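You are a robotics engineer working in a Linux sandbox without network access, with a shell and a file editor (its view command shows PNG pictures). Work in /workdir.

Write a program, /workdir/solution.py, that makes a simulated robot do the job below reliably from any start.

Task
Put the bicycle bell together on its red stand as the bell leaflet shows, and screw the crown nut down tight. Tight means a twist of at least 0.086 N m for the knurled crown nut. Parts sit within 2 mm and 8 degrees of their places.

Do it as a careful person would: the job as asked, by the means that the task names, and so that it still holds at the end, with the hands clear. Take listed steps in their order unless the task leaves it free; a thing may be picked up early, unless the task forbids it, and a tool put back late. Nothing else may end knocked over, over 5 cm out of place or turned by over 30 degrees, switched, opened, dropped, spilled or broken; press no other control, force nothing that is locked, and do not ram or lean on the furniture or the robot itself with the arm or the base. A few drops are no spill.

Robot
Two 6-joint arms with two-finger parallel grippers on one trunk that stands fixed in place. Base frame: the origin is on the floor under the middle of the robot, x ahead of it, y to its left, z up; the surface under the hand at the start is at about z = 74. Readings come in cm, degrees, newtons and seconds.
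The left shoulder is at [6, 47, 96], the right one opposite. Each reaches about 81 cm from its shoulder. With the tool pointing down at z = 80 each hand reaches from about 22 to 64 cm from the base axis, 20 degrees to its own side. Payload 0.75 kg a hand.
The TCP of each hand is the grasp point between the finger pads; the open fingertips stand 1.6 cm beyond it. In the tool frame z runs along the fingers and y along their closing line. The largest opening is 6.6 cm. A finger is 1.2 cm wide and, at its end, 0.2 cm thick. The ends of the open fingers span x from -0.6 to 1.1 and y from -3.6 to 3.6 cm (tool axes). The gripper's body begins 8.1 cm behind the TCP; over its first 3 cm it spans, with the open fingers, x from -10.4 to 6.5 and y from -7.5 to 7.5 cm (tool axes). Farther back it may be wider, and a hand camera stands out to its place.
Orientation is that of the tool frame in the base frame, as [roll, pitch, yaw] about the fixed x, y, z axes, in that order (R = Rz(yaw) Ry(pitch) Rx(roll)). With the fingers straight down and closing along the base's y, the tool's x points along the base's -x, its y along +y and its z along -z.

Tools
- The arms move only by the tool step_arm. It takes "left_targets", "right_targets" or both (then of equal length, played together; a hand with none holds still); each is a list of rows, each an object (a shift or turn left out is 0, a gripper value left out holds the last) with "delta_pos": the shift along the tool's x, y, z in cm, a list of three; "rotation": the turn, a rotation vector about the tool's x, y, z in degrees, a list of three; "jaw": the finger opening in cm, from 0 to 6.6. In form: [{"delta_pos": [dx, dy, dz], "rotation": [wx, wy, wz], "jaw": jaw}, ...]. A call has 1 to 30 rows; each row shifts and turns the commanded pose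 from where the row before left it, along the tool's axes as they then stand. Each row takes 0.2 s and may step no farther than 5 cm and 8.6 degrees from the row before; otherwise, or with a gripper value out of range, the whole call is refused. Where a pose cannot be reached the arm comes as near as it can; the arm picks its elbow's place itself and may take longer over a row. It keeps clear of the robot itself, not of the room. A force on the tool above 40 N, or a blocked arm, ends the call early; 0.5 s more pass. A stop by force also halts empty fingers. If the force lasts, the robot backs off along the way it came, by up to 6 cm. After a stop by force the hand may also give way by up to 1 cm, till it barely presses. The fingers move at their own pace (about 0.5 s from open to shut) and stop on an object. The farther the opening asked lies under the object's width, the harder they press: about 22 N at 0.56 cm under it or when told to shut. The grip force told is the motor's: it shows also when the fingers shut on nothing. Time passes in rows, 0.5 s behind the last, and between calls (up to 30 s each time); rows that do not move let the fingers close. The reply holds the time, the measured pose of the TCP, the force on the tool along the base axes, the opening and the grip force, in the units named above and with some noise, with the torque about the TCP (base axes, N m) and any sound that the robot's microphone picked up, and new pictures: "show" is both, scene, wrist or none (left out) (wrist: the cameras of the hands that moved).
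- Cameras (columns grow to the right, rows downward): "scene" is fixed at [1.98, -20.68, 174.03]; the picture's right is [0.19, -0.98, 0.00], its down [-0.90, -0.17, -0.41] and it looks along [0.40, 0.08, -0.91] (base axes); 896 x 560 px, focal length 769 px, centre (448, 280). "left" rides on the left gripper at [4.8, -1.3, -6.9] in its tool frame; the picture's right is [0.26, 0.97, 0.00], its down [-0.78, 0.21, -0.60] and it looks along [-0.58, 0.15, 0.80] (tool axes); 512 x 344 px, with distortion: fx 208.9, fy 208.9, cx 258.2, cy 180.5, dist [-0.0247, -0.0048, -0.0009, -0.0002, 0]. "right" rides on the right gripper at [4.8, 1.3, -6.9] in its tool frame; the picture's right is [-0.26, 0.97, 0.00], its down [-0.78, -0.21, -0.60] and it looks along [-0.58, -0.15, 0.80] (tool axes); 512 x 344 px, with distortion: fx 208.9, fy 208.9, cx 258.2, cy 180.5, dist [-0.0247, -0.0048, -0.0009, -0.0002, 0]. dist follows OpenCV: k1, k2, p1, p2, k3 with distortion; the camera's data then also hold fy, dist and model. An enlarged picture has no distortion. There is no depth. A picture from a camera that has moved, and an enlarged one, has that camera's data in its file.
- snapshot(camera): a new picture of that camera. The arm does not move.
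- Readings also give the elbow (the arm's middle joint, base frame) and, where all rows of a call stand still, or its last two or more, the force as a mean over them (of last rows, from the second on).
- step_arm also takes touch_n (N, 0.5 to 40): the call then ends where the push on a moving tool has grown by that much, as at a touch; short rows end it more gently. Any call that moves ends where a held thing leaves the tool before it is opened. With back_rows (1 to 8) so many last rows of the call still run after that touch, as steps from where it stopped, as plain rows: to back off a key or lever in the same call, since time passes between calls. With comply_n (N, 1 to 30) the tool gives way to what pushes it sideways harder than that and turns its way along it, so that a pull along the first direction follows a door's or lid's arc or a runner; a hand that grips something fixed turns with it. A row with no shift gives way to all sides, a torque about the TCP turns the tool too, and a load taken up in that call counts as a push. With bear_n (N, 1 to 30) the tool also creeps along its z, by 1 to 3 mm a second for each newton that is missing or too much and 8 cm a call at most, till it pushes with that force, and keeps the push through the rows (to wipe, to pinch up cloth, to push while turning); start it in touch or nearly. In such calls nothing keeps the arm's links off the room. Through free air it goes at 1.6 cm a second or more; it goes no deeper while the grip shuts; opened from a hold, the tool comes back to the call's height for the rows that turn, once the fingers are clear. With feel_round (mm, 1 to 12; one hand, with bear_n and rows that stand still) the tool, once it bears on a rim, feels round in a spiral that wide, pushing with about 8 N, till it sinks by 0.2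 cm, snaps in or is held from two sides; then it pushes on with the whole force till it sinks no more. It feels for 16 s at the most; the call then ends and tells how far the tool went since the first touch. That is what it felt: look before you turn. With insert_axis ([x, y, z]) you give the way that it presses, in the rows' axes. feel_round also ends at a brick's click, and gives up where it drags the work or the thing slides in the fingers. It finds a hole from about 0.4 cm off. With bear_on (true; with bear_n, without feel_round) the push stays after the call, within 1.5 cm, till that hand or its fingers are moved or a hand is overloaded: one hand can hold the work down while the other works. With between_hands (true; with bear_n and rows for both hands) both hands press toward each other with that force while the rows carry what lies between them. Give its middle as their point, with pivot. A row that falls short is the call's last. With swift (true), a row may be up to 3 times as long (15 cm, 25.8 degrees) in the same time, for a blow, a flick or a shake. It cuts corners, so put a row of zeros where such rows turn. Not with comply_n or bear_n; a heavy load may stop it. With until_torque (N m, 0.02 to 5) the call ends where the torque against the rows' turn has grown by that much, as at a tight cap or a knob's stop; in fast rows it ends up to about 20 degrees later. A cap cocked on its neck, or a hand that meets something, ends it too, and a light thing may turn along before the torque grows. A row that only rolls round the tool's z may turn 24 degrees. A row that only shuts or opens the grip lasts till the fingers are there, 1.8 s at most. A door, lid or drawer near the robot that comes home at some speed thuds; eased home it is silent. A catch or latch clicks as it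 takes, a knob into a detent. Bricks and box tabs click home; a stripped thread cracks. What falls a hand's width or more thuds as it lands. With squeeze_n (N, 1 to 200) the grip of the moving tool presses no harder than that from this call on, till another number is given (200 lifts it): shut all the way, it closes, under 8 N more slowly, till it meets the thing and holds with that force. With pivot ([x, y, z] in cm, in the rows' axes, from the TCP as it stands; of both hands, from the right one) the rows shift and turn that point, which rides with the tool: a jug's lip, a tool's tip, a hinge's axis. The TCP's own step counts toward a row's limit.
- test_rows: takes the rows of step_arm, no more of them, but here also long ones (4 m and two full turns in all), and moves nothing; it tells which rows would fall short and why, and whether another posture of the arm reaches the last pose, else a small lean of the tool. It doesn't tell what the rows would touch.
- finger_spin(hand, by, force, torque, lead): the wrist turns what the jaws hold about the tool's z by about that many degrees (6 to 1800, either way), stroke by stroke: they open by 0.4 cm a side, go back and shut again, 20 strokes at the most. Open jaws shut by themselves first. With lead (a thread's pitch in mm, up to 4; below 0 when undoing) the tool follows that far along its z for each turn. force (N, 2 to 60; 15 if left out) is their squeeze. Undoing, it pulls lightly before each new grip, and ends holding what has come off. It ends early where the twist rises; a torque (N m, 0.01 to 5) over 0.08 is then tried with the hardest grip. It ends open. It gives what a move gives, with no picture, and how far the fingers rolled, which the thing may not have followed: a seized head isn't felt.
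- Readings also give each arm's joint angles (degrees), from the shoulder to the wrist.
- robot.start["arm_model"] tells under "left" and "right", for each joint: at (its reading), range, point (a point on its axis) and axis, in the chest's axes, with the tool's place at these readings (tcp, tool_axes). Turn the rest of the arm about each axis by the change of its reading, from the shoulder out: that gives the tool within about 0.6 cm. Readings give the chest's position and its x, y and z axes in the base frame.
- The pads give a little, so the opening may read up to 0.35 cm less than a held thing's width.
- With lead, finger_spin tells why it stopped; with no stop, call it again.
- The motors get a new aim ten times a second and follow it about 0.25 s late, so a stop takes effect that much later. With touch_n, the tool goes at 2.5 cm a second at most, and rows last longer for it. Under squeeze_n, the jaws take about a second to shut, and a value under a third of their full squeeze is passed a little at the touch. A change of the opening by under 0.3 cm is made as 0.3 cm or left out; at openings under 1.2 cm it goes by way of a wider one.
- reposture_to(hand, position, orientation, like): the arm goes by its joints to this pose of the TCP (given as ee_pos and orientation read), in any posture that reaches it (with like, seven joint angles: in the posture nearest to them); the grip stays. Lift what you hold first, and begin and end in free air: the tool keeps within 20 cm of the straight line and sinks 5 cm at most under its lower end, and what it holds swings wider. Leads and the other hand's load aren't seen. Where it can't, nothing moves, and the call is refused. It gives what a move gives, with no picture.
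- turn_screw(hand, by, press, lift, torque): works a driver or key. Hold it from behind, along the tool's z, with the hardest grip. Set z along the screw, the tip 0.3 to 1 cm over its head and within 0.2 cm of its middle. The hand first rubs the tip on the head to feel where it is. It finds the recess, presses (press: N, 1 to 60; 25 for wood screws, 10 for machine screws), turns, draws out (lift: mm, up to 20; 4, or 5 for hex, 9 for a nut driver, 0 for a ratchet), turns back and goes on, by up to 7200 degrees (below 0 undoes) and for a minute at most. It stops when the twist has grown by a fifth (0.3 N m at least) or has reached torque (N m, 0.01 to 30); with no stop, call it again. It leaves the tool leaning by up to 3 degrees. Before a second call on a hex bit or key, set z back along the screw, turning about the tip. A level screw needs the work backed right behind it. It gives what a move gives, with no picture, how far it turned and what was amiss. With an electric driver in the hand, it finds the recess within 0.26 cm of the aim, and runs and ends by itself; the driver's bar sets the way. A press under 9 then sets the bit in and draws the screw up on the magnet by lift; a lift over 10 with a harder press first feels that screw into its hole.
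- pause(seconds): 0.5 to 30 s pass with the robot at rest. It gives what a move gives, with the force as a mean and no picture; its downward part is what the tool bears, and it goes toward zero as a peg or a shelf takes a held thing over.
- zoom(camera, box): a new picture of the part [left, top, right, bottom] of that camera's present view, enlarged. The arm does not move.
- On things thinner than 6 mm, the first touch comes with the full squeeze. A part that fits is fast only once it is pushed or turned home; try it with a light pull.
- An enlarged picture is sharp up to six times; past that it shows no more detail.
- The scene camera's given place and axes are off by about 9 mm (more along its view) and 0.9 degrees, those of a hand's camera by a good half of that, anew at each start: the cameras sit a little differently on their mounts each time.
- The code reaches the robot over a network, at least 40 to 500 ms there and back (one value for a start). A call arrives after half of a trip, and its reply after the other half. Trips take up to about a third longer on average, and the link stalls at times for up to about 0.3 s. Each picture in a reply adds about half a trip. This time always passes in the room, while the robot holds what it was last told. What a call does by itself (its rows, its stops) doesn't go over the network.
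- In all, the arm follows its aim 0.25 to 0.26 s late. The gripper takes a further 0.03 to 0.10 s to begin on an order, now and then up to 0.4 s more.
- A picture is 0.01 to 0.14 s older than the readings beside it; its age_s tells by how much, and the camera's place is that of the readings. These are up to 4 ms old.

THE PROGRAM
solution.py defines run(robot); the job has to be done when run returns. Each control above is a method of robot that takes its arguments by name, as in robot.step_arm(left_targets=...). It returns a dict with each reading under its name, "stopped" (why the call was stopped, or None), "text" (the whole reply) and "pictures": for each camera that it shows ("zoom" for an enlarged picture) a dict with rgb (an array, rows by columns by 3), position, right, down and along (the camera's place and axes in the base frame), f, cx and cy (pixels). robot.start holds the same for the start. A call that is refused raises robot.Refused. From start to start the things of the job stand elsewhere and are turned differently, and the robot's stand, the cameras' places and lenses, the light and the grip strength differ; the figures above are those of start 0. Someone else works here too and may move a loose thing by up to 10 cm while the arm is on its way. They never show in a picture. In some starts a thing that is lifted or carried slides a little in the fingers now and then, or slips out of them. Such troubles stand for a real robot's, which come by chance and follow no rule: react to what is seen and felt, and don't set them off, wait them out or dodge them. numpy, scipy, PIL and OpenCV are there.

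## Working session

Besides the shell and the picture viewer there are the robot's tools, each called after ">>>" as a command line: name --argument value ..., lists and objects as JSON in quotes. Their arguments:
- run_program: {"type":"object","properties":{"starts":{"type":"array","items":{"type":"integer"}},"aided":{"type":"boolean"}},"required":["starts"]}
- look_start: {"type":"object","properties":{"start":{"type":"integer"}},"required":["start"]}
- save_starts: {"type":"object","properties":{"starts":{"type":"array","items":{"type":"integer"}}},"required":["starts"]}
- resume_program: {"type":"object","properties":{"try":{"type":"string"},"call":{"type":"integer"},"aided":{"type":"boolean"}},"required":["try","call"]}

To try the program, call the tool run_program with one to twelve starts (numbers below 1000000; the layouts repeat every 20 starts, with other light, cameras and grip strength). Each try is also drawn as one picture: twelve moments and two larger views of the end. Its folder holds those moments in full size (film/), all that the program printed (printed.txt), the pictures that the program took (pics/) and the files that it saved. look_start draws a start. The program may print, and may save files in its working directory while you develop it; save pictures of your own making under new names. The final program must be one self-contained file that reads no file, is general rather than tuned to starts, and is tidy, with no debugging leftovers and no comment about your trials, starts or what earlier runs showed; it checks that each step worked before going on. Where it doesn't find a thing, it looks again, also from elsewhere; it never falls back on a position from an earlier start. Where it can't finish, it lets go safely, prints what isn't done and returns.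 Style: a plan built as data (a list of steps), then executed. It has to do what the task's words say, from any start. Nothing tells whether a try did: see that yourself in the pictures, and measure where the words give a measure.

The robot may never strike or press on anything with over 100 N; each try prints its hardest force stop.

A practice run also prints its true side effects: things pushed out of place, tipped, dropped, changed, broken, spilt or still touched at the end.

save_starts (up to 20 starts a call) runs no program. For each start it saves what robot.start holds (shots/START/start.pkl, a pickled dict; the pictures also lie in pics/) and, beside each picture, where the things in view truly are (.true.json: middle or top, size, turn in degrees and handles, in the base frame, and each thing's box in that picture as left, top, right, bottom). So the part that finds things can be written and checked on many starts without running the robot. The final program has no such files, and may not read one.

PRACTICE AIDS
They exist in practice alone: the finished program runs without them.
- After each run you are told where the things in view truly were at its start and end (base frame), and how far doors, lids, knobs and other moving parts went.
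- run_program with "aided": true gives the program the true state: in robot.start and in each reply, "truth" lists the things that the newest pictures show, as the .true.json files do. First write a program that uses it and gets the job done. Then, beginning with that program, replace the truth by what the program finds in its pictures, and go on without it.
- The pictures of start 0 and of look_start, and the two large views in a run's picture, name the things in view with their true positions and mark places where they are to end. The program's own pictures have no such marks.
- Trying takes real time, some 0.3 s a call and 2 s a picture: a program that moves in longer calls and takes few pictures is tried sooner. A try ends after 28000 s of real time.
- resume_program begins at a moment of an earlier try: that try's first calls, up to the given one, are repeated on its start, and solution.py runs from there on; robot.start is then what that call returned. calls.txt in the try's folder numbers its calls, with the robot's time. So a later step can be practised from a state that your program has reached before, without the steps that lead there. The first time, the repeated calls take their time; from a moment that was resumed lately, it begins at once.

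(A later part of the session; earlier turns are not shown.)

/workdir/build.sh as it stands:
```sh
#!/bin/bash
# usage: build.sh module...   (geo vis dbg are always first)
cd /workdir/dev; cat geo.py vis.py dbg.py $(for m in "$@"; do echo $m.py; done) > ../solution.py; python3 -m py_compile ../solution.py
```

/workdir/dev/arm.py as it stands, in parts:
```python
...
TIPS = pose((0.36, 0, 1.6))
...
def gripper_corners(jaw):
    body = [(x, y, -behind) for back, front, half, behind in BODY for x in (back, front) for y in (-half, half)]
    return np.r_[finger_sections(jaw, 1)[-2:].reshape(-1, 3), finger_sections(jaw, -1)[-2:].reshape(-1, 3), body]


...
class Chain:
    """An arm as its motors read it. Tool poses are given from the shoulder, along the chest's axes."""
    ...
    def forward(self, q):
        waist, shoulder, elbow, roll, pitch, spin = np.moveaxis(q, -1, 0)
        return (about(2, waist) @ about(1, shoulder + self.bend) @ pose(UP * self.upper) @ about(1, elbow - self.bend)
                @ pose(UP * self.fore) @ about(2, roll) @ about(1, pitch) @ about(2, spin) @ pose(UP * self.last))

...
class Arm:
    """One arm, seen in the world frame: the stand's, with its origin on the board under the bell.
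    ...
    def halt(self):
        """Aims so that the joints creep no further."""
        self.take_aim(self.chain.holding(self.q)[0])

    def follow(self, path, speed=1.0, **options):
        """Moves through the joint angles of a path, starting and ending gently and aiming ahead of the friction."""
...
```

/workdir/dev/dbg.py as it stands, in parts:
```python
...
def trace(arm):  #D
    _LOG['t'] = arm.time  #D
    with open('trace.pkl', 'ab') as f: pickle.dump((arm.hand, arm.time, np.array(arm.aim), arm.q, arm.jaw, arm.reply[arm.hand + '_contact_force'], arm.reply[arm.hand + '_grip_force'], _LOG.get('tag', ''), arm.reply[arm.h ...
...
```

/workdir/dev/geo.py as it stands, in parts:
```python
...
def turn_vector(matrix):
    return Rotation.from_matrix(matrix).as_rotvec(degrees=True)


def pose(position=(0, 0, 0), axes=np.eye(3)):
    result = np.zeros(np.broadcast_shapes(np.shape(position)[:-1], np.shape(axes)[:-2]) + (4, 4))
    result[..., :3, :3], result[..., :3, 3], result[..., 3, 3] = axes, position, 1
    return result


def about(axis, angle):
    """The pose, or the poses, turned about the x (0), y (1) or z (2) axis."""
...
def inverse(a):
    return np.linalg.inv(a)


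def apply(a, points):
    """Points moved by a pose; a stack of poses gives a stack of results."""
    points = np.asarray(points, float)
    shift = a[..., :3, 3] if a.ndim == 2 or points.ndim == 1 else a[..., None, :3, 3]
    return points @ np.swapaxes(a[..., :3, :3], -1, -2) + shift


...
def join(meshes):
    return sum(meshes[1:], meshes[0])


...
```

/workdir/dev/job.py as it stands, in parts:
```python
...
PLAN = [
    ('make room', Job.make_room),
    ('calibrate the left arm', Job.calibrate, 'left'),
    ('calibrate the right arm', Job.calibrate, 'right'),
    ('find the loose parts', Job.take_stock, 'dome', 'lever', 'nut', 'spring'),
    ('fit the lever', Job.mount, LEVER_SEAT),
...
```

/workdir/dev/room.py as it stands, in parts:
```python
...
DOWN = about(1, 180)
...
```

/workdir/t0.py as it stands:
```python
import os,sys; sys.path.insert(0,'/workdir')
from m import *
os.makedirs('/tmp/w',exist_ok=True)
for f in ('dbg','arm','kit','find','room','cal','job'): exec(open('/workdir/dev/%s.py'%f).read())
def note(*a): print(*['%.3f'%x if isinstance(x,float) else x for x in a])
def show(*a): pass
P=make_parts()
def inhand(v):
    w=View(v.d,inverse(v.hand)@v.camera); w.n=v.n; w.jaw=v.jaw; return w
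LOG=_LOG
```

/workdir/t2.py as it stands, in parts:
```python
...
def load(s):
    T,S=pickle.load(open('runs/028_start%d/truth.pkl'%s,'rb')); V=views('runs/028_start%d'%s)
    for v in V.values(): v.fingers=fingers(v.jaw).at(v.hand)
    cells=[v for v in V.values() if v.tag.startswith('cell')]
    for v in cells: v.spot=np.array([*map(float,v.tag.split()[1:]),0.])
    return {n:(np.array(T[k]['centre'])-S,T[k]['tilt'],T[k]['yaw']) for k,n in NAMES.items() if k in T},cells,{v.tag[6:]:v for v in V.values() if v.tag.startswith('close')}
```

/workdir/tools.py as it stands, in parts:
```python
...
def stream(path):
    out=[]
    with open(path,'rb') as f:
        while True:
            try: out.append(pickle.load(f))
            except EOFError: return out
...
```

```bash
cd /workdir
cp -r dev dev_029; grep -v -e learn -e 'stand?' runs/029_start303/log.txt | cut -c1-200 | grep -A200 '== nut' | head -50; grep -e SETBACK -e gripped -e '^.*pick ' runs/029_start303/log.txt | cut -c1-170 | head -24
```

```text
[1462 120] ===== nut
[1462 121] way nut seat 1.097 right tilt 0
[1474 121] pick nut right q [ 71.  50.  66. -24.  69. -77.] w 1.600 tool z [-0.329 -0.239 -0.914] y [-0.588  0.809  0.   ]
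[1474 121] look nut 0.55/0.62 n177 [-0.05  -0.024  0.047  1.313  0.57  -0.059]
[1477 121] look nut 0.60/0.60 n208 [ 0.006 -0.003  0.011  0.001  0.011  0.042]
[1479 121]    refused
[1480 121]    refused
[1514 121]    settled 24 slides left 0 aims 10 s 35 [-0.05  -0.333 -1.967  0.214  0.344 -0.116]
[1518 121] gripped nut 0.000 3.500 [ 0.039  0.016 -0.023 -0.075  0.157  0.122]
[1520 121] SETBACK start the nut the fingers missed the nut
[1525 121] ===== nut
[1534 127] EXAMINE nut merits [0.557 0.608] score 0.505 [-7.949 -5.304  0.615] tilt 0 yaw -148 low 0.00 sights 0.71 | 15.5 t0 z0.00, 14.8 t0 z0.00, 13.5 t0 z0.04, 13.2 t0 z0.04, 13.1 t0 z0.03,
[1534 127]       truth knurled crown nut [-7.9 -5.3  0.6] yaw 13.000 tilt 0
[1534 128] way nut seat 1.097 right tilt 0
[1546 128] pick nut right q [ 71.  50.  67. -24.  68. -77.] w 1.600 tool z [-0.239  0.329 -0.914] y [0.809 0.588 0.   ]
[1546 129] look nut 0.58/0.58 n177 [-0.011 -0.001  0.031  0.064 -0.006 -0.108]
[1549 129] look nut 0.59/0.60 n214 [ 0.009 -0.002  0.022  0.003 -0.02  -0.059]
[1551 129]    refused
[1552 129]    refused
[1553 129]    refused
[1554 129]    refused
[1592 129]    settled 24 slides left 0 aims 6 s 41 [-0.008 -0.334 -2.107 -0.709  0.116 -0.198]
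[1596 129] gripped nut 0.120 0.100 [ 0.041  0.002 -0.029 -0.012  0.145  0.023]
[1598 129] SETBACK start the nut the fingers missed the nut
[1603 129] ===== nut
[1612 134] EXAMINE nut merits [0.549 0.613] score 0.514 [-7.941 -5.319  0.615] tilt 0 yaw -148 low 0.00 sights 0.70 | 15.7 t0 z0.00, 15.3 t0 z0.00, 13.9 t0 z0.04, 13.4 t0 z0.03, 9.9 t179 z-0.29,
[1612 134]       truth knurled crown nut [-7.9 -5.3  0.6] yaw 13.000 tilt 0
[1612 135] way nut seat 1.097 right tilt 0
[1623 135] pick nut right q [ 71.  50.  67. -24.  68. -76.] w 1.600 tool z [-0.239  0.329 -0.914] y [0.809 0.588 0.   ]
[1623 135] look nut 0.57/0.59 n178 [-0.002  0.053  0.05   0.037 -0.015  0.02 ]
[1626 135] look nut 0.59/0.58 n213 [-0.017 -0.039  0.013  0.005  0.003 -0.084]
[1627 135]    refused
[1664 135]    settled 24 slides left 0 aims 8 s 37 [ 0.011 -0.306 -1.953 -1.171 -0.227  0.022]
[1668 135] gripped nut 0.000 20.500 [ 0.057  0.051 -0.025 -0.221  0.206  0.074]
[1671 135] SETBACK start the nut the fingers missed the nut
[1676 135] ===== nut
[1685 140] EXAMINE nut merits [0.555 0.632] score 0.503 [-7.943 -5.293  0.615] tilt 0 yaw 121 low 0.00 sights 0.72 | 15.4 t0 z0.00, 15.4 t0 z0.00, 13.7 t0 z0.03, 13.5 t0 z0.04, 10.2 t179 z-0.29,
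[1685 140]       truth knurled crown nut [-7.9 -5.3  0.6] yaw 13.000 tilt 0
[1685 141] way nut seat 1.097 right tilt 0
[1696 141] pick nut right q [ 71.  50.  66. -24.  69. -76.] w 1.600 tool z [-0.329 -0.239 -0.914] y [-0.588  0.809  0.   ]
[1696 141] look nut 0.56/0.58 n176 [-0.018 -0.013  0.043  0.064  0.016 -0.011]
[1699 141] look nut 0.61/0.61 n214 [ 0.023 -0.01   0.033  0.002 -0.008 -0.04 ]
[1702 141]    refused
[1703 141]    refused
[1738 141]    settled 24 slides left 0 aims 8 s 37 [ 0.066 -0.083 -2.053  0.317 -0.331 -0.203]
[1742 141] gripped nut 0.000 21.700 [ 0.019 -0.045 -0.03   0.187  0.036  0.03 ]
[1744 141] SETBACK start the nut the fingers missed the nut
[1749 141] ===== nut
[1758 147] EXAMINE nut merits [0.557 0.622] score 0.511 [-7.941 -5.313  0.615] tilt 0 yaw -148 low 0.00 sights 0.71 | 15.6 t0 z0.00, 15.4 t0 z0.00, 13.7 t0 z0.06, 13.4 t0 z0.05, 13.4 t0 z0.05,
[1758 147]       truth knurled crown nut [-7.9 -5.3  0.6] yaw 13.000 tilt 0
[425 63] pick lever left q [ -34.   52.   61.  -20.   63. -100.] w 0.980 tool z [-0.309  0.    -0.951] y [0. 1. 0.]
[446 64] gripped lever 0.940 14.200 [-0.128  0.105  0.19  -0.118 -0.094 -0.103]
[517 68] pick spring left q [-73.  30. 105.  35.  41.  81.] w 0.520 tool z [ 0.407 -0.    -0.914] y [-0. -1.  0.]
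[570 68] gripped spring 0.000 22.400 [ 0.05  -0.036 -0.044  0.181  0.002 -0.069]
[572 68] SETBACK fit the spring the fingers missed the spring
[594 72] pick spring left q [-74.  30. 105.  35.  42.  80.] w 0.520 tool z [ 0.407 -0.    -0.914] y [-0. -1.  0.]
[648 73] gripped spring 0.040 0.000 [ 0.004 -0.052  0.015  0.06  -0.006 -0.193]
[650 73] SETBACK fit the spring the fingers missed the spring
[674 77] pick spring left q [-60.  32.  96.  -6.  49. -56.] w 0.520 tool z [-0.105 -0.104 -0.989] y [ 0.     0.995 -0.105]
[719 78] gripped spring 0.510 9.300 [-0.009 -0.009 -0.009  0.015 -0.011 -0.001]
[819 84] pick gear left q [-44.  31.  98. -12.  65. -31.] w 1.870 tool z [-0.296  0.087 -0.951] y [0.282 0.959 0.   ]
[829 84] gripped gear 1.640 8.500 [-0.212 -0.095 -0.127 -0.121 -0.341  0.184]
[887 90] pick pinion left q [-47.  21. 117.   7.  53.  24.] w 1.320 tool z [ 0.     0.208 -0.978] y [ 1. -0.  0.]
[898 90] gripped pinion 1.130 9.700 [ 0.006 -0.063 -0.016  0.185  0.015 -0.134]
[992 95] pick rotor left q [-32.  32.  97. -22.  57. -65.] w 1.350 tool z [-0.219  0.219 -0.951] y [0.707 0.707 0.   ]
[1002 95] gripped rotor 1.290 8.400 [-0.081 -0.091 -0.14  -0.019 -0.369  0.13 ]
[1099 101] pick first ring left q [-23.  28. 106. -21.  55. -56.] w 1.290 tool z [-0.219 -0.219 -0.951] y [-0.707  0.707  0.   ]
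[1109 101] gripped first ring 1.250 8.700 [ 0.091  0.036 -0.077  0.241  0.086 -0.266]
[1205 108] pick second ring left q [-24.  43.  77.  -8.  77. -23.] w 1.290 tool z [-0.309  0.    -0.951] y [0. 1. 0.]
[1218 109] gripped second ring 1.210 10.800 [ 0.034  0.032  0.092 -0.053  0.135 -0.052]
[1330 114] pick dome right q [43. 48. 70. -2. 87. -9.] w 5.780 tool z [-0.    -0.407 -0.914] y [-1.  0.  0.]
[1378 115] gripped dome 5.540 8.400 [-0.006 -0.16  -0.006  0.093 -0.055  0.136]
[1474 121] pick nut right q [ 71.  50.  66. -24.  69. -77.] w 1.600 tool z [-0.329 -0.239 -0.914] y [-0.588  0.809  0.   ]
[1518 121] gripped nut 0.000 3.500 [ 0.039  0.016 -0.023 -0.075  0.157  0.122]
```

```bash
cd /workdir && for s in 300 303 312 314; do echo == $s; grep -A1 -e EXAMINE -e FALSE runs/029_start$s/log.txt | grep -e EXAMINE -e FALSE -e truth | cut -c1-175 | sed 's/ merits//; s/sights.*|/|/' | head -16; done
```

```text
== 300
[254 13] EXAMINE dome [0.566 0.574] score 0.486 [9.043 4.624 1.1  ] tilt 0 yaw -60 low 0.00 | 14.4 t0 z0.00, 14.4 t1 z0.08, 14.3 t0 z-0.07, 14.1 t0 z-0.07, 
[254 13]       truth chrome dome [9.1 4.6 1.1] yaw -5.000 tilt 0
[254 13] FALSE?
[283 19] EXAMINE dome [0.358 0.152] score 0.061 [  0.427 -12.091   3.272] tilt 26 yaw 59 low 0.99 | 5.3 t26 z0.99, 4.8 t22 z1.18, 3.9 t8 z-0.95, 3.1 t161 z-
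[283 19]       truth chrome dome [9.1 4.6 1.1] yaw -5.000 tilt 0
[308 31] EXAMINE lever [0.533 0.498] score 0.523 [  6.263 -28.937  -0.15 ] tilt 0 yaw 5 low -0.90 | 17.9 t0 z-0.90, 17.8 t0 z-0.90, 15.6 t0 z-1.03, 15.6 t0 
[308 31]       truth thumb lever [  6.6 -29.3  -0.2] yaw 52.000 tilt 0
[308 31] FALSE?
[334 35] EXAMINE lever [0.257 0.248] score 0.163 [ 8.693 26.57   0.166] tilt 62 yaw 175 low -0.98 | 6.0 t62 z-0.98, 4.3 t61 z0.38, 4.3 t62 z-0.60, 2.9 t62 z
[334 35]       truth thumb lever [  6.6 -29.3  -0.2] yaw 52.000 tilt 0
[352 44] EXAMINE nut [0.566 0.595] score 0.541 [ 7.285 13.516  0.615] tilt 0 yaw 134 low 0.00 | 15.5 t0 z0.00, 15.4 t0 z0.00, 13.9 t0 z-0.02, 13.7 t0 z-0.02
[352 44]       truth knurled crown nut [ 7.4 13.5  0.6] yaw -136.000 tilt 0
[352 44] FALSE?
[380 49] EXAMINE nut [0.269 0.259] score 0.067 [  1.83  -10.968   1.083] tilt 65 yaw -118 low 0.10 | 0.8 t65 z0.10, 0.4 t120 z0.13, -0.0 t107 z0.08, -0.2 t1
[380 49]       truth knurled crown nut [ 7.4 13.5  0.6] yaw -136.000 tilt 0
[402 57] EXAMINE spring [0.622 0.641] score 0.465 [  1.646 -10.857   0.279] tilt 0 yaw 164 low 0.00 | 12.6 t0 z0.00, 12.5 t0 z0.00, 11.7 t1 z-0.12, 11.3 t3 
== 303
[239 14] EXAMINE dome [0.564 0.609] score 0.506 [ -0.421 -23.603   1.1  ] tilt 0 yaw -38 low 0.00 | 15.9 t0 z0.00, 15.5 t0 z0.00, 14.5 t0 z-0.10, 14.2 t0 z-
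[239 14]       truth chrome dome [ -0.4 -23.7   1.1] yaw -110.000 tilt 0
[239 14] FALSE?
[258 19] EXAMINE dome [0.372 0.335] score 0.057 [-12.118   0.966   2.197] tilt 21 yaw -45 low 0.11 | 3.4 t21 z0.11, 3.3 t22 z0.18, 3.0 t0 z0.90, 2.9 t7 z0.2
[258 19]       truth chrome dome [ -0.4 -23.7   1.1] yaw -110.000 tilt 0
[293 32] EXAMINE lever [0.524 0.526] score 0.538 [9.379 0.841 0.75 ] tilt 0 yaw 73 low 0.00 | 17.4 t0 z0.00, 17.0 t0 z0.00, 15.5 t1 z0.01, 15.5 t0 z-0.03, 1
[293 32]       truth thumb lever [9.8 0.9 0.7] yaw 120.000 tilt 0
[293 32] FALSE?
[315 36] EXAMINE lever [0.26  0.205] score 0.234 [ 17.113 -28.849  -0.087] tilt 92 yaw -88 low -1.16 | 8.1 t92 z-1.16, 7.2 t98 z-1.32, 5.5 t99 z-1.49, 3.8 t
[315 36]       truth thumb lever [9.8 0.9 0.7] yaw 120.000 tilt 0
[333 45] EXAMINE nut [0.548 0.569] score 0.425 [-7.904 -5.285  0.615] tilt 0 yaw 121 low 0.00 | 12.3 t0 z0.00, 12.3 t0 z0.00, 10.9 t0 z0.02, 10.8 t0 z0.02, 
[333 45]       truth knurled crown nut [-7.9 -5.3  0.6] yaw 13.000 tilt 0
[333 45] FALSE?
[361 51] EXAMINE nut [0.226 0.198] score 0.035 [ 9.651 -1.763  0.714] tilt 110 yaw 156 low -0.14 | 0.5 t110 z-0.14, -0.1 t81 z0.05, -0.8 t52 z-0.10, -1.0 t4
[361 51]       truth knurled crown nut [-7.9 -5.3  0.6] yaw 13.000 tilt 0
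[384 60] EXAMINE spring [0.645 0.61 ] score 0.391 [-12.188   0.876   0.279] tilt 0 yaw -2 low 0.00 | 10.0 t0 z0.00, 9.9 t0 z0.00, 8.9 t5 z-0.09, 8.7 t0 z-0.
== 312
[267 15] EXAMINE dome [0.573 0.619] score 0.526 [ 8.24  14.128  1.1  ] tilt 0 yaw 37 low 0.00 | 15.7 t0 z0.00, 15.0 t1 z0.13, 14.9 t1 z0.01, 14.9 t1 z0.01, 
[267 15]       truth chrome dome [ 8.2 14.   1.1] yaw -71.000 tilt 0
[267 15] FALSE?
[287 20] EXAMINE dome [0.393 0.181] score 0.060 [-12.039 -16.952   2.686] tilt 28 yaw -7 low 0.35 | 4.2 t28 z0.35, 3.7 t7 z-0.46, 3.1 t24 z-0.60, 2.3 t162 z
[287 20]       truth chrome dome [ 8.2 14.   1.1] yaw -71.000 tilt 0
[319 32] EXAMINE lever [0.51  0.463] score 0.589 [-10.653 -27.589   0.115] tilt 23 yaw -165 low -0.95 | 16.7 t23 z-0.95, 16.5 t23 z-0.95, 16.5 t23 z-0.95, 1
[319 32]       truth thumb lever [-10.8 -27.3   0.3] yaw -121.000 tilt 23
[319 32] FALSE?
[336 36] EXAMINE lever [0.242 0.27 ] score 0.298 [ 16.975 -27.612   1.478] tilt 89 yaw -105 low 0.24 | 9.9 t89 z0.24, 9.4 t90 z-0.24, 9.4 t94 z-0.52, 9.3 t9
[336 36]       truth thumb lever [-10.8 -27.3   0.3] yaw -121.000 tilt 23
[354 44] EXAMINE nut [0.567 0.558] score 0.472 [ -2.042 -17.079   0.615] tilt 0 yaw 120 low 0.00 | 15.1 t0 z0.00, 14.9 t0 z0.00, 13.5 t0 z-0.10, 13.4 t0 z-0
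[354 44]       truth knurled crown nut [ -1.9 -17.1   0.6] yaw 121.000 tilt 0
[354 44] FALSE?
[370 49] EXAMINE nut [0.263 0.313] score 0.080 [-10.876 -15.987   0.901] tilt 18 yaw -85 low 0.07 | -0.2 t18 z0.07, -0.3 t52 z0.18, -0.3 t18 z-0.01, -0.6 t2
[370 49]       truth knurled crown nut [ -1.9 -17.1   0.6] yaw 121.000 tilt 0
[392 57] EXAMINE spring [0.638 0.645] score 0.438 [-11.428 -16.108   0.279] tilt 0 yaw 136 low 0.00 | 11.3 t0 z0.00, 10.4 t2 z-0.12, 7.4 t25 z-0.18, 7.2 t23
== 314
[257 14] EXAMINE dome [0.609 0.574] score 0.531 [  5.9   -25.26    1.314] tilt 0 yaw 51 low 0.17 | 15.6 t0 z0.17, 15.0 t0 z0.01, 14.9 t0 z-0.01, 14.9 t0 z0.
[257 14]       truth chrome dome [  6.  -25.3   1.1] yaw -135.000 tilt 0
[257 14] FALSE?
[272 19] EXAMINE dome [0.422 0.212] score 0.115 [ -4.055 -28.07    1.302] tilt 10 yaw -135 low -0.32 | 6.7 t10 z-0.32, 5.7 t13 z-0.57, 5.5 t0 z0.00, 4.1 t4 
[272 19]       truth chrome dome [  6.  -25.3   1.1] yaw -135.000 tilt 0
[304 32] EXAMINE lever [0.615 0.582] score 0.635 [-9.536  5.412  0.75 ] tilt 0 yaw 30 low 0.00 | 21.7 t0 z0.00, 21.6 t0 z0.00, 19.1 t0 z0.05, 19.1 t0 z0.05,
[304 32]       truth thumb lever [-9.1  5.2  0.7] yaw 77.000 tilt 0
[304 32] FALSE?
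[322 35] EXAMINE lever [0.259 0.247] score 0.372 [ 17.05  -17.535   0.251] tilt 77 yaw -80 low -0.87 | 8.8 t77 z-0.87, 8.5 t76 z-0.53, 6.3 t95 z-1.17, 4.3 t
[322 35]       truth thumb lever [-9.1  5.2  0.7] yaw 77.000 tilt 0
[343 46] EXAMINE nut [0.475 0.423] score 0.568 [13.721 -3.048 -0.092] tilt 89 yaw -160 low -0.90 | 14.7 t89 z-0.90, 14.7 t89 z-0.90, 14.7 t89 z-0.89, 14.7 t
[343 46]       truth knurled crown nut [13.7 -3.  -0.1] yaw -85.000 tilt 90
[343 46] FALSE?
[364 52] EXAMINE nut [0.244 0.257] score 0.065 [-11.453   4.136   0.493] tilt 116 yaw -48 low -0.34 | 0.7 t116 z-0.34, 0.4 t63 z-0.14, -0.5 t38 z-0.12, -0.6
[364 52]       truth knurled crown nut [13.7 -3.  -0.1] yaw -85.000 tilt 90
[389 60] EXAMINE spring [0.546 0.518] score 0.509 [ -3.374 -28.296  -0.621] tilt 0 yaw 83 low -0.90 | 13.6 t0 z-0.90, 13.5 t0 z-0.90, 11.9 t2 z-1.03, 11.7 t
```

```bash
cd /workdir && for s in 300 303 312 314; do echo == $s; grep -c refused runs/029_start$s/log.txt; grep -e 'settled' runs/029_start$s/log.txt | awk '$4>=24 || ($4>=14 && $7==0 && 0)' | cut -c1-130 | head -12; grep -e 'tight route' -e SLID -e DROPPED -e CARRIER runs/029_start$s/log.txt | head; done; sed -n '/== spring/,/gripped/p' runs/029_start303/log.txt | head -12 | cut -c1-150
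```

```text
== 300
0
[1222 102]    settled 24 slides left 0 aims 9 s 38 [-0.395  0.082 -0.3    0.814  0.074 -0.854]
[641 73]    tight route -0.028
[1730 134] STAND SLID
== 303
27
[567 68]    settled 24 slides left 0 aims 3 s 45 [-0.262 -0.067 -3.641 -0.618 -0.079  1.007]
[645 73]    settled 24 slides left 0 aims 2 s 46 [-0.147 -0.243 -4.333 -0.195  0.338 -1.531]
[715 78]    settled 24 slides left 3 aims 12 s 35 [-0.063  0.062 -0.096  0.212  0.009 -0.034]
[1298 110]    settled 28 slides left 0 aims 7 s 49 [ 0.048  0.016 -0.054 -0.379 -0.358  0.603]
[1374 115]    settled 24 slides left 3 aims 10 s 38 [-0.074 -0.066 -0.006 -0.203  0.217 -0.135]
[1514 121]    settled 24 slides left 0 aims 10 s 35 [-0.05  -0.333 -1.967  0.214  0.344 -0.116]
[1592 129]    settled 24 slides left 0 aims 6 s 41 [-0.008 -0.334 -2.107 -0.709  0.116 -0.198]
[1664 135]    settled 24 slides left 0 aims 8 s 37 [ 0.011 -0.306 -1.953 -1.171 -0.227  0.022]
[1738 141]    settled 24 slides left 0 aims 8 s 37 [ 0.066 -0.083 -2.053  0.317 -0.331 -0.203]
[1814 148]    settled 24 slides left 0 aims 7 s 40 [-0.156 -0.357 -2.056 -0.977  0.222 -0.039]
[1889 155]    settled 24 slides left 0 aims 8 s 38 [-0.097 -0.426 -2.016 -1.332 -0.053  0.222]
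== 312
0
[1185 112]    settled 49 slides left 0 aims 14 s 92 [-0.056 -0.034 -0.031  0.418  0.69   0.086]
[538 63]    tight route -1.089
== 314
0
[529 66]    settled 34 slides left 0 aims 10 s 62 [ 0.016 -0.051 -0.059  0.133 -0.227 -0.051]
[802 77]    settled 49 slides left 0 aims 19 s 86 [-0.033 -0.041 -0.09  -0.016 -0.036 -0.262]
[1692 131]    settled 24 slides left 0 aims 8 s 39 [-0.033 -0.339 -0.601 -0.893 -0.316 -0.189]
[1817 139]    settled 25 slides left 0 aims 7 s 46 [-0.007 -0.003 -0.047  0.358 -0.539  0.028]
[1367 103] DROPPED [  5.882 -25.394   0.   ]
[1537 116] DROPPED [13.587 -3.017 -0.9  ]
[2149 158] STAND SLID
[509 67] ===== spring
[509 68] way spring seat 3.306 left tilt 8
[517 68] pick spring left q [-73.  30. 105.  35.  41.  81.] w 0.520 tool z [ 0.407 -0.    -0.914] y [-0. -1.  0.]
[517 68] look spring 0.43/0.44 n199 [-0.069 -0.014  0.021 -0.175 -0.036  0.043]
[520 68] look spring 0.43/0.44 n233 [-0.018  0.034 -0.007  0.012  0.009  0.319]
[521 68]    refused
[522 68]    refused
[524 68]    refused
[525 68]    refused
[526 68]    refused
[567 68]    settled 24 slides left 0 aims 3 s 45 [-0.262 -0.067 -3.641 -0.618 -0.079  1.007]
[570 68] gripped spring 0.000 22.400 [ 0.05  -0.036 -0.044  0.181  0.002 -0.069]
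```

View /workdir/runs/029_start303/film.png

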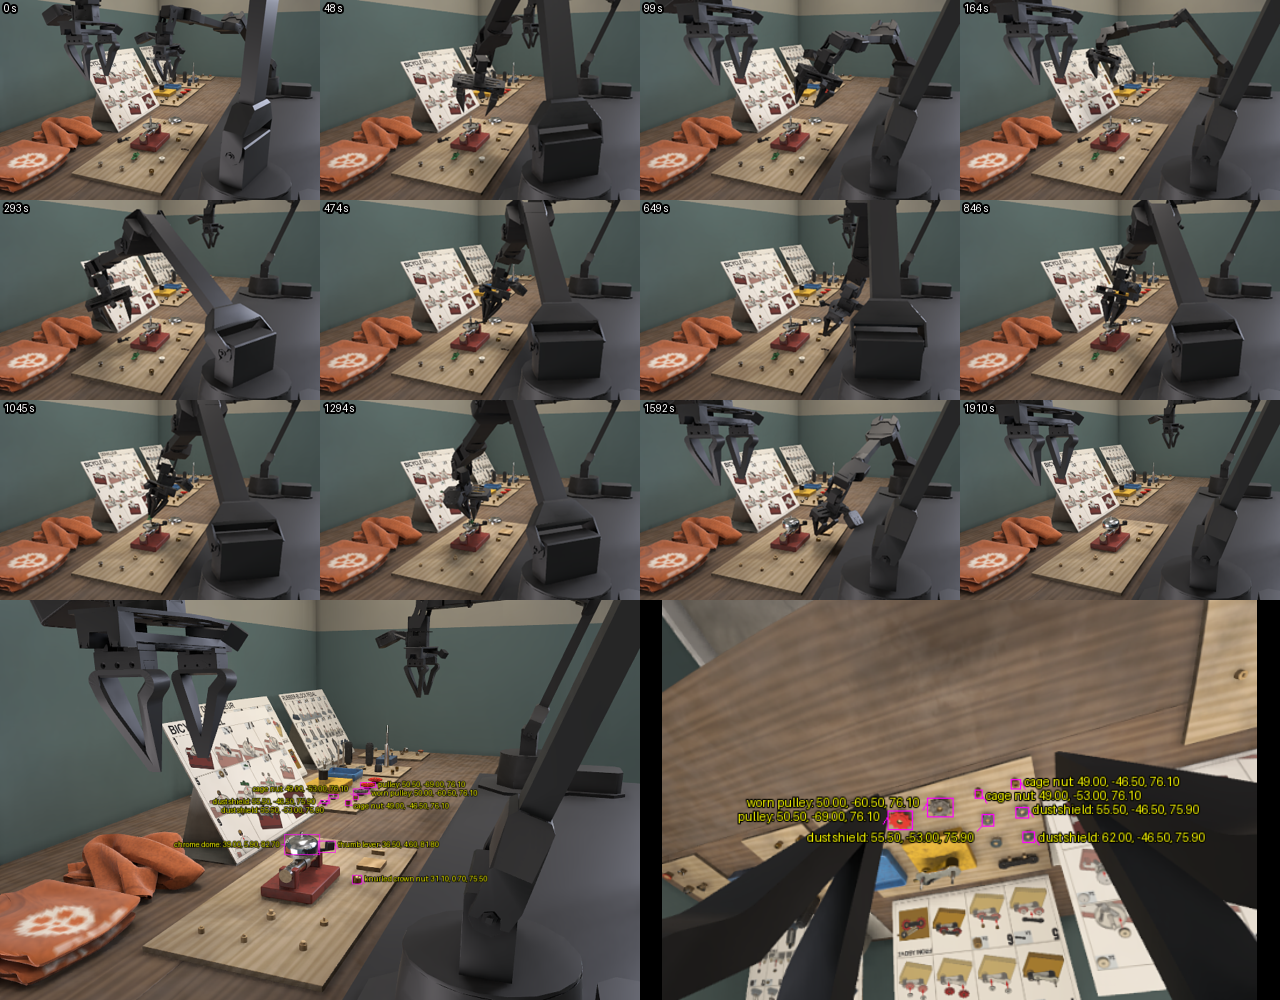

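```bash
cd /workdir && cat > dev/e20.py <<'EOF'
def run(robot):
    arm=Arm(robot,'right'); arm.follow([np.array([60.,30,80,0,70,0])]); arm.halt()
    def ok(tool):
        step=inverse(arm.chain.root@arm.chain.forward(arm.aim))@tool
        r=robot.test_rows(right_targets=[{'delta_pos':step[:3,3].tolist(),'rotation':turn_vector(step[:3,:3]).tolist()}])
        return r
    seen=set(); R=[]
    for yaw,pitch in ((0,0),(90,0),(180,0),(180,-25),(0,25),(135,0)):
        for z in (76.5,80,84,88):
            lo,hi=10.,40.
            for k in range(7):
                x=(lo+hi)/2; r=ok(pose((x,-10,z))@about(2,yaw)@about(1,pitch)@DOWN); t=r['text']
                key=''.join(c for c in t if not c.isdigit())[:60]
                if key not in seen: seen.add(key); note({k:v for k,v in r.items() if k!='pictures'})
                if 'short' in t and 'no row' not in t.lower() and 'none' not in t.lower(): lo=x
                else: hi=x
            note(yaw,pitch,z,hi)
EOF
./build.sh arm kit find room e20
cat > t6.py <<'EOF'
from t0 import *
for r,ts in (('029_start303',(567,645,715,1374,1514,1592,1664)),('029_start314',(1692,)),('029_start300',(1222,))):
    st=pickle.load(open('runs/%s/state04.pkl'%r,'rb'))[0]; tr=list(stream('runs/%s/trace.pkl'%r))
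    for t in ts:
        e=min(tr,key=lambda e:abs(e[1]-t)); c=Chain.__new__(Chain); c.__dict__=st[e[0]]['chain_']
        T=c.root@c.forward(e[3]); A=c.root@c.forward(e[2]); cam=apply(T,(4.8,0,-6.9)); C=apply(T@TIPS,gripper_corners(1.5))
        print(r,t,e[0],e[3].round(),'tcp',T[:3,3],'aim',A[:3,3],'cam',cam,'rear',C[C[:,0].argmin()],'x',T[:3,0],'F',e[5])
EOF
python3 t6.py
```

```text
Traceback (most recent call last):
  File "/workdir/t6.py", line 1, in <module>
    from t0 import *
  File "/workdir/t0.py", line 4, in <module>
    for f in ('dbg','arm','kit','find','room','cal','job'): exec(open('/workdir/dev/%s.py'%f).read())
                                                            ~~~~^^^^^^^^^^^^^^^^^^^^^^^^^^^^^^^^^^^^^
  File "<string>", line 24, in <module>
NameError: name 'Bench' is not defined
```

>>> run_program --starts '[303]' --aided true

```text
start 303: the program ran to its end; ended at 21 s after 170 calls; force stops 0; side effects: none; picture: runs/030_start303/film.png
truly, at the start (base frame, cm): thumb lever middle [48.8, 6.9, 75.6], turned 120.0 degrees; return spring middle [26.8, 6.9, 75.2], turned -1.0 degrees; white gear middle [30.5, 17.5, 75.9], turned -90.0 degrees; brass pinion middle [30.5, 25.0, 76.0], turned -90.0 degrees; green rotor middle [38.5, 18.5, 76.2], turned -90.0 degrees; striker ring middle [38.8, 26.0, 75.9], turned -90.0 degrees; striker ring middle [45.6, 26.0, 75.9], turned -90.0 degrees; chrome dome middle [38.6, -17.7, 76.0], turned -110.0 degrees; knurled crown nut middle [31.1, 0.7, 75.5], turned 13.0 degrees; bell stand middle [39.0, 6.0, 79.7], turned -90.0 degrees; bell board middle [38.0, 6.0, 75.1], turned -90.0 degrees; bell leaflet middle [65.0, -21.5, 87.3], turned -90.0 degrees; folded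 orange t-shirt middle [67.5, 34.2, 77.1], turned -89.0 degrees; orange t-shirt middle [68.7, 11.5, 76.6], its own corners (two of the hem, then the upper outer ends) [[66.4, 17.0, 74.6], [71.1, 14.5, 74.2], [65.3, 10.6, 74.1], [83.3, 11.7, 74.7]], the middle of its top edge [72.5, 7.6, 74.2], 20% lying open; folded orange t-shirt middle [68.0, 34.8, 75.0], turned -91.0 degrees
truly, at the end (base frame, cm): thumb lever middle [48.8, 6.9, 75.6], turned 120.0 degrees; return spring middle [26.8, 6.9, 75.2], turned -1.0 degrees; white gear middle [30.5, 17.5, 75.9], turned -90.0 degrees; brass pinion middle [30.5, 25.0, 76.0], turned -90.0 degrees; green rotor middle [38.5, 18.5, 76.2], turned -90.0 degrees; striker ring middle [38.8, 26.0, 75.9], turned -90.0 degrees; striker ring middle [45.6, 26.0, 75.9], turned -90.0 degrees; chrome dome middle [38.6, -17.7, 76.0], turned -110.0 degrees; knurled crown nut middle [31.1, 0.7, 75.5], turned 13.0 degrees; bell stand middle [39.0, 6.0, 79.7], turned -90.0 degrees; bell board middle [38.0, 6.0, 75.1], turned -90.0 degrees; bell leaflet middle [65.0, -21.5, 87.3], turned -90.0 degrees; folded orange t-shirt middle [67.5, 34.2, 77.1], turned -89.0 degrees; folded orange t-shirt middle [68.0, 34.8, 75.0], turned -91.0 degrees; orange t-shirt middle [68.7, 11.5, 76.6], its own corners (two of the hem, then the upper outer ends) [[66.4, 17.0, 74.6], [71.1, 14.5, 74.2], [65.3, 10.6, 74.1], [83.3, 11.7, 74.7]], the middle of its top edge [72.5, 7.6, 74.2], 20% lying open
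```

```bash
cd /workdir && sed -i "s/'cal','job')/'cal','bench','job')/" t0.py && python3 t6.py; cut -c1-600 runs/030_start303/log.txt | head -8; tail -24 runs/030_start303/log.txt | cut -d' ' -f3- | tr '\n' ';'
```

```text
029_start303 567 left [-73.  29. 105.  34.  42.  83.] tcp [25.952  6.721 80.131] aim [26.033  6.404 80.715] cam [27.548  6.844 88.382] rear [12.874 -0.259 83.466] x [ 0.914 -0.023  0.405] F [-1.1, 2.5, -0.1]
029_start303 645 left [-74.  28. 105.  34.  44.  81.] tcp [25.833  6.825 80.83 ] aim [25.897  6.349 81.499] cam [27.361  7.078 89.091] rear [12.926 14.316 83.686] x [0.911 0.019 0.412] F [-1.5, 5.2, 1.3]
029_start303 715 left [-61.  36.  96.  -3.  46. -57.] tcp [27.222  6.594 76.551] aim [27.22   6.44  76.824] cam [22.551  7.123 83.519] rear [20.49   4.342 82.807] x [-0.999  0.032  0.017] F [1.1, 1.0, 5.6]
029_start303 1374 right [43. 51. 71. -2. 83. -9.] tcp [ 39.045 -17.369  76.51 ] aim [ 39.146 -17.271  76.871] cam [ 38.341 -18.735  84.774] rear [ 31.802 -15.033  86.853] x [-0.549 -0.726  0.414] F [3.6, 3.7, 5.7]
029_start303 1514 right [ 71.  51.  67. -24.  67. -76.] tcp [30.411  0.567 78.161] aim [30.508  0.716 78.608] cam [32.136 -0.071 86.362] rear [15.785 -1.379 81.79 ] x [ 0.855 -0.356  0.378] F [-0.8, -2.1, 6.5]
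029_start303 1592 right [ 71.  51.  67. -25.  67. -76.] tcp [30.361  0.566 78.283] aim [30.545  0.677 78.733] cam [32.033 -0.022 86.5  ] rear [15.713 -1.366 81.83 ] x [ 0.853 -0.353  0.385] F [-0.3, 1.0, 5.7]
029_start303 1664 right [ 71.  50.  67. -24.  67. -76.] tcp [30.34   0.544 78.152] aim [30.526  0.647 78.598] cam [32.062 -0.118 86.352] rear [15.708 -1.354 81.776] x [ 0.854 -0.36   0.377] F [0.6, 1.0, 7.3]
029_start314 1692 right [ 70.  51.  66. -17.  72. -58.] tcp [28.56  -1.023 77.507] aim [28.706 -0.9   77.933] cam [30.3   -2.606 85.577] rear [14.465  2.501 81.954] x [ 0.675 -0.666  0.319] F [-1.6, -1.0, 6.4]
029_start300 1222 left [ -39.   62.   49.  -23.   46. -125.] tcp [53.07   1.373 76.347] aim [53.215  1.135 77.036] cam [52.757  0.511 84.703] rear [43.337 12.94  77.867] x [ 0.124 -0.863  0.49 ] F [-2.1, 1.7, 4.2]
[4 0] {'stopped': None, 'text': 'every row is in reach', 'every row is in reach': '', 'truth': [{'name': 'thumb lever', 'centre': [48.8, 6.9, 75.6], 'size': [5.0, 4.6, 1.5], 'yaw': 120.0, 'tilt': 0, 'foot_top_z': [74.9, 76.4]}, {'name': 'return spring', 'centre': [26.8, 6.9, 75.2], 'size': [2.7, 0.7, 0.6], 'yaw': -1.0, 'tilt': 0, 'foot_top_z': [74.9, 75.4]}, {'name': 'white gear', 'centre': [30.5, 17.5, 75.9], 'size': [1.7, 1.6, 0.8], 'yaw': -90.0, 'tilt': 0, 'foot_top_z': [75.5, 76.3]}, {'name': 'brass pinion', 'centre': [30.5, 25.0, 76.0], 'size': [1.2, 1.1, 0.6], 'yaw': -90.0, 'tilt': 0, 'f
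[4 0] {'stopped': None, 'text': "right hand would fall short: row 1 (row 1: the arm would meet the robot's body; short by 5.5 cm and 17.0 degrees; no clear posture reaches the last pose from here)", 'right hand would fall short': "row 1 (row 1: the arm would meet the robot's body; short by 5.5 cm and 17.0 degrees; no clear posture reaches the last pose from here)", 'truth': [{'name': 'thumb lever', 'centre': [48.8, 6.9, 75.6], 'size': [5.0, 4.6, 1.5], 'yaw': 120.0, 'tilt': 0, 'foot_top_z': [74.9, 76.4]}, {'name': 'return spring', 'centre': [26.8, 6.9, 75.2], 'size': [2.7, 0.7, 0.6], 'yaw': -1.
[4 0] 0 0 76.500 23.359
[4 0] 0 0 80 19.609
[4 0] 0 0 84 18.906
[4 0] 0 0 88 10.234
[4 0] 90 0 76.500 23.828
[4 0] 90 0 80 23.359
0 0 76.500 23.359;0 0 80 19.609;0 0 84 18.906;0 0 88 10.234;90 0 76.500 23.828;90 0 80 23.359;90 0 84 21.484;90 0 88 10.234;180 0 76.500 20.781;180 0 80 19.844;180 0 84 18.203;180 0 88 10.234;180 -25 76.500 18.438;180 -25 80 18.672;180 -25 84 18.672;180 -25 88 10.234;0 25 76.500 18.906;0 25 80 19.375;0 25 84 19.375;0 25 88 10.234;135 0 76.500 23.828;135 0 80 23.125;135 0 84 20.781;135 0 88 10.234;
```

```bash
cd /workdir && sed -n '/== dome/,$p' runs/029_start300/log.txt | grep -v -e 'spun True' -e 'bell stand' | cut -c1-150 | sed 's/  */ /g; s/truth //; s/knurled crown //' | head -120
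```

```text
[1162 101] ===== dome
[1162 101] way dome seat 6.810 left tilt 0
[1178 101] pick dome left q [ -39. 59. 49. -23. 50. -126.] w 5.780 tool z [ 0.483 -0.129 -0.866] y [-0.259 -0.966 0. ]
[1178 101] look dome 0.59/0.67 n185 [-0.012 0.039 -0.26 0.82 -1.246 0.662]
[1182 102] look dome 0.64/0.68 n195 [-0.01 -0.003 0.096 -0.217 0.089 -0.245]
[1222 102] settled 24 slides left 0 aims 9 s 38 [-0.395 0.082 -0.3 0.814 0.074 -0.854]
[1226 102] gripped dome 5.520 8.800 [ 0.116 -0.026 -0.094 0.093 0.139 0.203]
[1229 102] held dome 0.26/0.30 n207 [-0.012 0.008 -0.024 1.694 -2.942 1.035] jaw 5.520
[1229 102] way dome seat 0.956 left tilt 0
[1253 104] drift 0.63/0.67 n103 [-0.067 -0.006 0.016 0.001 0.059 0.048]
[1253 104] held dome 0.19/0.55 n225 [ 0.131 -0.226 0.309 -5.438 9.605 4.227] jaw 5.520
[1253 104] hover q [-57. 44. 69. 24. 39. 142.] oblique 13 release 0.080 0.320 moved 1.042
[1253 104] way dome seat 0.593 left tilt 0
[1278 108] drift 0.52/0.59 n149 [-0.048 0.037 0.06 -0.192 0.165 0.219]
[1278 108] held dome 0.56/0.65 n192 [ 0.109 -0.043 -0.362 -2.169 -4.461 0.715] jaw 5.520
[1278 108] hover q [ -51. 48. 57. -8. 53. -154.] oblique 8 release 0.080 0.320 moved 0.660
[1278 108] way dome seat 0.486 left tilt 0
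[1284 109] drift 0.58/0.60 n157 [-0.06 0.021 0.039 -0.027 0.064 0.071]
[1284 109] held dome 0.76/0.73 n189 [ 0.003 0.001 0.012 -0.098 0.224 0.097] jaw 5.520
[1284 109] hover q [ -51. 46. 64. -8. 44. -154.] oblique 7 release 0.080 0.320 moved 0.026
[1291 109] settled 3 slides left 3 aims 1 s 4 [ 0.005 -0.026 0.07 0.088 0.16 0.057]
[1291 109] held dome 0.82/0.82 n190 [-0.001 0.004 0.009 0.107 0.095 -0.049] jaw 5.510
[1323 110] settled 16 slides left 0 aims 4 s 30 [-0.044 0.003 -0.026 0.034 0.3 -0.042]
[1323 110] held dome 0.77/0.80 n188 [ 0.001 0.001 0.007 0.13 -0.014 -0.018] jaw 5.510
[1323 110] engaged [ 0.043 -0.009 0.02 ]
[1328 110] settled 3 slides left 1 aims 1 s 4 [ 0.016 0.017 0.07 0.154 -0.176 -0.124]
[1330 110] released 6.410 [ 0.049 0.085 0.018 0.224 -0.218 -0.065]
[1338 111] drift 0.46/0.50 n164 [-0.049 -0.028 -0.05 -0.33 0.79 -0.035]
[1338 112] look dome 0.51/0.53 n179 [-0.02 0.045 -0.016 -0.906 -1.132 -0.538]
[1338 112] INSPECT dome [ 0.002 0.028 -0.015 -0.898 -1.13 -0.557]
[1338 112] chrome dome [0. 0. 7.8] yaw 5.000 tilt 1
[1338 112] ## step 12 calls None
[1338 112] ===== nut
[1338 112] way nut seat 1.201 left tilt 0
[1347 112] pick nut left q [ -36. 45. 76. -18. 40. -133.] w 1.600 tool z [-0.387 0.126 -0.914] y [0.309 0.951 0. ]
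[1347 112] look nut 0.58/0.65 n176 [ 0.014 0.03 0.022 -0.472 1.522 0.058]
[1352 112] look nut 0.62/0.64 n214 [-0.002 0.017 0.017 0.075 -0.16 0.053]
[1365 112] settled 7 slides left 3 aims 2 s 11 [ 0.025 0.003 0.026 0.103 -0.098 0.192]
[1369 112] gripped nut 1.510 9.100 [-0.068 0.096 0.084 -0.263 -0.122 0.152]
[1372 112] held nut 0.64/0.65 n165 [-0.058 0.016 0.006 0.336 0.021 0.202] jaw 1.510
[1372 112] way nut seat 0.761 left tilt 0
[1378 114] drift 0.58/0.64 n137 [-0.026 -0.029 -0.011 -0.284 0.185 0.221]
[1378 114] held nut 0.62/0.62 n165 [-0.007 0.006 0.004 -0.237 0.01 -0.076] jaw 1.510
[1378 114] hover q [ -50. 48. 55. -11. 57. -147.] oblique 9 release 0.080 0.320 moved 0.013
[1382 114] settled 1 slides left 3 aims 0 s 0 [-0.031 -0.01 0.003 0.173 0.11 -0.011]
[1382 114] held nut 0.61/0.61 n165 [ 0. -0.002 -0.002 -0.192 -0.305 -0.054] jaw 1.510
[1403 114] settled 10 slides left 0 aims 2 s 19 [-0.019 -0.023 -0.04 -0.363 -0.232 0.065]
[1403 114] held nut 0.64/0.59 n165 [-0.017 0. 0.01 -0.617 0.208 0.459] jaw 1.510
[1403 114] engaged [0.014 0.032 0.024]
[1405 114] settled 0 slides left 2 aims 0 s 0 [-0.014 -0.032 -0.025 -0.045 -0.521 0.736]
[1407 114] released 2.210 [ 0.01 -0.004 -0.018 0.02 -0.013 -0.036]
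[1415 115] drift 0.55/0.55 n221 [-0.027 -0.012 -0.004 0.025 -0.026 -0.081]
[1415 116] look nut 0.47/0.48 n259 [-0.018 -0.013 0.011 0.1 0.322 -0.628]
[1415 116] INSPECT nut [-0.021 -0.012 0.011 0.099 0.322 -0.628]
[1415 116] nut [ 0. 0. 10.] yaw -145.000 tilt 0
[1415 116] cage nut [ 10. -52.5 1.2] yaw -90.000 tilt 0
[1415 116] cage nut [ 10. -59. 1.2] yaw -90.000 tilt 0
[1415 116] ## step 13 calls None
[1439 117] drift 0.69/0.66 n130 [-0. 0.01 0.01 -0.015 -0.012 -0.016]
[1439 118] look nut 0.52/0.52 n336 [ 0.002 -0.013 -0.048 0.033 -0.07 -0.877]
[1439 118] NUT [ 0.003 -0.013 9.343]
[1439 118] chrome dome [0. 0. 7.8] yaw 5.000 tilt 1
[1439 118] nut [ 0. 0. 10.] yaw -145.000 tilt 0
[1455 118] settled 7 slides left 3 aims 2 s 11 [ 0.023 -0.025 0.032 -0.142 0.144 0.091]
[1466 119] drift 0.66/0.60 n137 [-0.008 0.005 0.019 -0.028 -0.015 -0.026]
[1466 120] look nut 0.52/0.52 n347 [ 0.007 0.012 0.008 0.048 -0.074 8.112]
[1466 120] NUT [0.007 0.013 9.351]
[1466 120] chrome dome [0. 0. 7.8] yaw 5.000 tilt 1
[1466 120] nut [ 0. 0. 10.] yaw 116.000 tilt 0
[1471 120] settled 1 slides left 3 aims 0 s 0 [-0. 0.001 0.01 -0.094 0.085 0.025]
[1492 121] drift 0.66/0.67 n139 [-0.034 0.005 0.028 -0.01 0.002 -0.018]
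[1492 121] look nut 0.54/0.53 n334 [ 0.002 -0.018 -0.084 0.037 -0.066 0.258]
[1492 121] NUT [ 0.003 -0.018 9.266]
[1492 121] chrome dome [-0.1 0. 7.8] yaw 5.000 tilt 1
[1492 121] nut [0. 0. 9.9] yaw -180.000 tilt 0
[1498 121] settled 3 slides left 2 aims 1 s 2 [ 0.056 -0.034 0.046 0.135 0.127 -0.246]
[1513 122] drift 0.63/0.64 n148 [-0.048 -0.024 -0.002 0.018 0.044 0.065]
[1513 123] look nut 0.60/0.61 n340 [ 0.01 -0.016 -0.023 -0.158 0.086 1.123]
[1513 123] NUT [ 0.009 -0.018 9.244]
[1513 123] chrome dome [-0.1 0. 7.8] yaw 5.000 tilt 1
[1513 123] nut [-0.1 0. 9.9] yaw -17.000 tilt 0
[1518 123] settled 1 slides left 3 aims 0 s 0 [-0.037 0.05 0.006 0.048 -0.198 0.117]
[1528 123] hard [0.034 0.071 0.003 0.062 0.039 0.012] 1.460 33.400
[1534 124] drift 0.61/0.60 n114 [-0.033 -0.012 0.018 -0.035 0.016 -0.031]
[1534 124] look nut 0.49/0.49 n345 [ 0.001 -0.012 -0.016 0.028 -0.06 -4.631]
[1534 124] NUT [ 0.002 -0.012 9.228]
[1534 124] chrome dome [-0.1 0. 7.8] yaw 5.000 tilt 1
[1534 124] nut [-0.1 0. 9.8] yaw -41.000 tilt 0
[1539 124] settled 2 slides left 3 aims 1 s 1 [-0.01 -0.032 0.052 0.039 -0.046 -0.18 ]
[1559 125] drift 0.59/0.62 n112 [-0.026 -0.01 0.022 -0.025 0.005 -0.011]
[1559 126] look nut 0.50/0.50 n345 [-0.012 -0.027 -0.097 0.087 -0.096 7.356]
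[1559 126] NUT [-0.011 -0.026 9.13 ]
[1559 126] chrome dome [-0.1 0. 7.8] yaw 5.000 tilt 1
[1559 126] nut [-0.1 -0.1 9.8] yaw 7.000 tilt 0
[1563 126] settled 0 slides left 4 aims 0 s 0 [-0.043 0.03 -0.007 0.289 0.067 0.384]
[1583 127] drift 0.58/0.62 n107 [-0.064 -0.061 0.044 -0.077 -0.055 -0.098]
[1583 127] look nut 0.53/0.53 n342 [ 0.01 -0.022 -0.073 0.076 -0.057 5.355]
[1583 127] NUT [ 0.011 -0.021 9.058]
[1583 127] chrome dome [-0.1 0. 7.8] yaw 5.000 tilt 1
[1583 127] nut [-0.1 -0.1 9.7] yaw 59.000 tilt 0
[1587 127] settled 1 slides left 4 aims 1 s 0 [-0. 0.026 -0.037 0.476 -0.041 0.108]
[1608 128] drift 0.59/0.60 n107 [-0.052 -0.048 0.014 -0.048 0.019 -0.008]
[1608 129] look nut 0.53/0.53 n344 [-0.022 -0.033 -0.076 0.06 -0.09 -7.292]
[1608 129] NUT [-0.021 -0.032 8.982]
[1608 129] chrome dome [-0.1 -0.1 7.8] yaw 5.000 tilt 1
[1608 129] nut [-0.1 -0.1 9.6] yaw 119.000 tilt 0
[1612 129] settled 0 slides left 4 aims 0 s 0 [ 0.03 0.036 0.004 0.594 -0.008 0.032]
[1650 130] drift 0.59/0.64 n113 [-0.044 -0.129 0.04 -0.104 -0.109 0.068]
[1650 131] look nut 0.50/0.50 n346 [-0.012 -0.02 -0.059 0.019 -0.125 -6.744]
[1650 131] NUT [-0.011 -0.02 8.923]
[1650 131] chrome dome [-0.1 -0.1 7.8] yaw 5.000 tilt 1
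[1650 131] nut [-0.1 -0.1 9.6] yaw -169.000 tilt 0
[1666 131] settled 7 slides left 4 aims 2 s 13 [-0.021 0.021 -0.005 0.371 0.149 0.17 ]
[1704 132] drift 0.50/0.63 n94 [-0.14 -0.115 0.016 -0.066 0.015 -0.194]
[1704 133] look nut 0.53/0.54 n335 [ 0.02 -0.027 -0.038 0.047 -0.11 0.162]
[1704 133] NUT [ 0.021 -0.026 8.885]
[1704 133] chrome dome [-0.1 -0.1 7.8] yaw 5.000 tilt 1
[1704 133] nut [-0.1 -0.1 9.5] yaw -108.000 tilt 0
[1709 133] settled 1 slides left 4 aims 1 s 0 [0.039 0.042 0. 0.481 0.087 0.621]
[1727 133] spun False 0.004 1.480 [-0.077 -0.141 -0.074]
```

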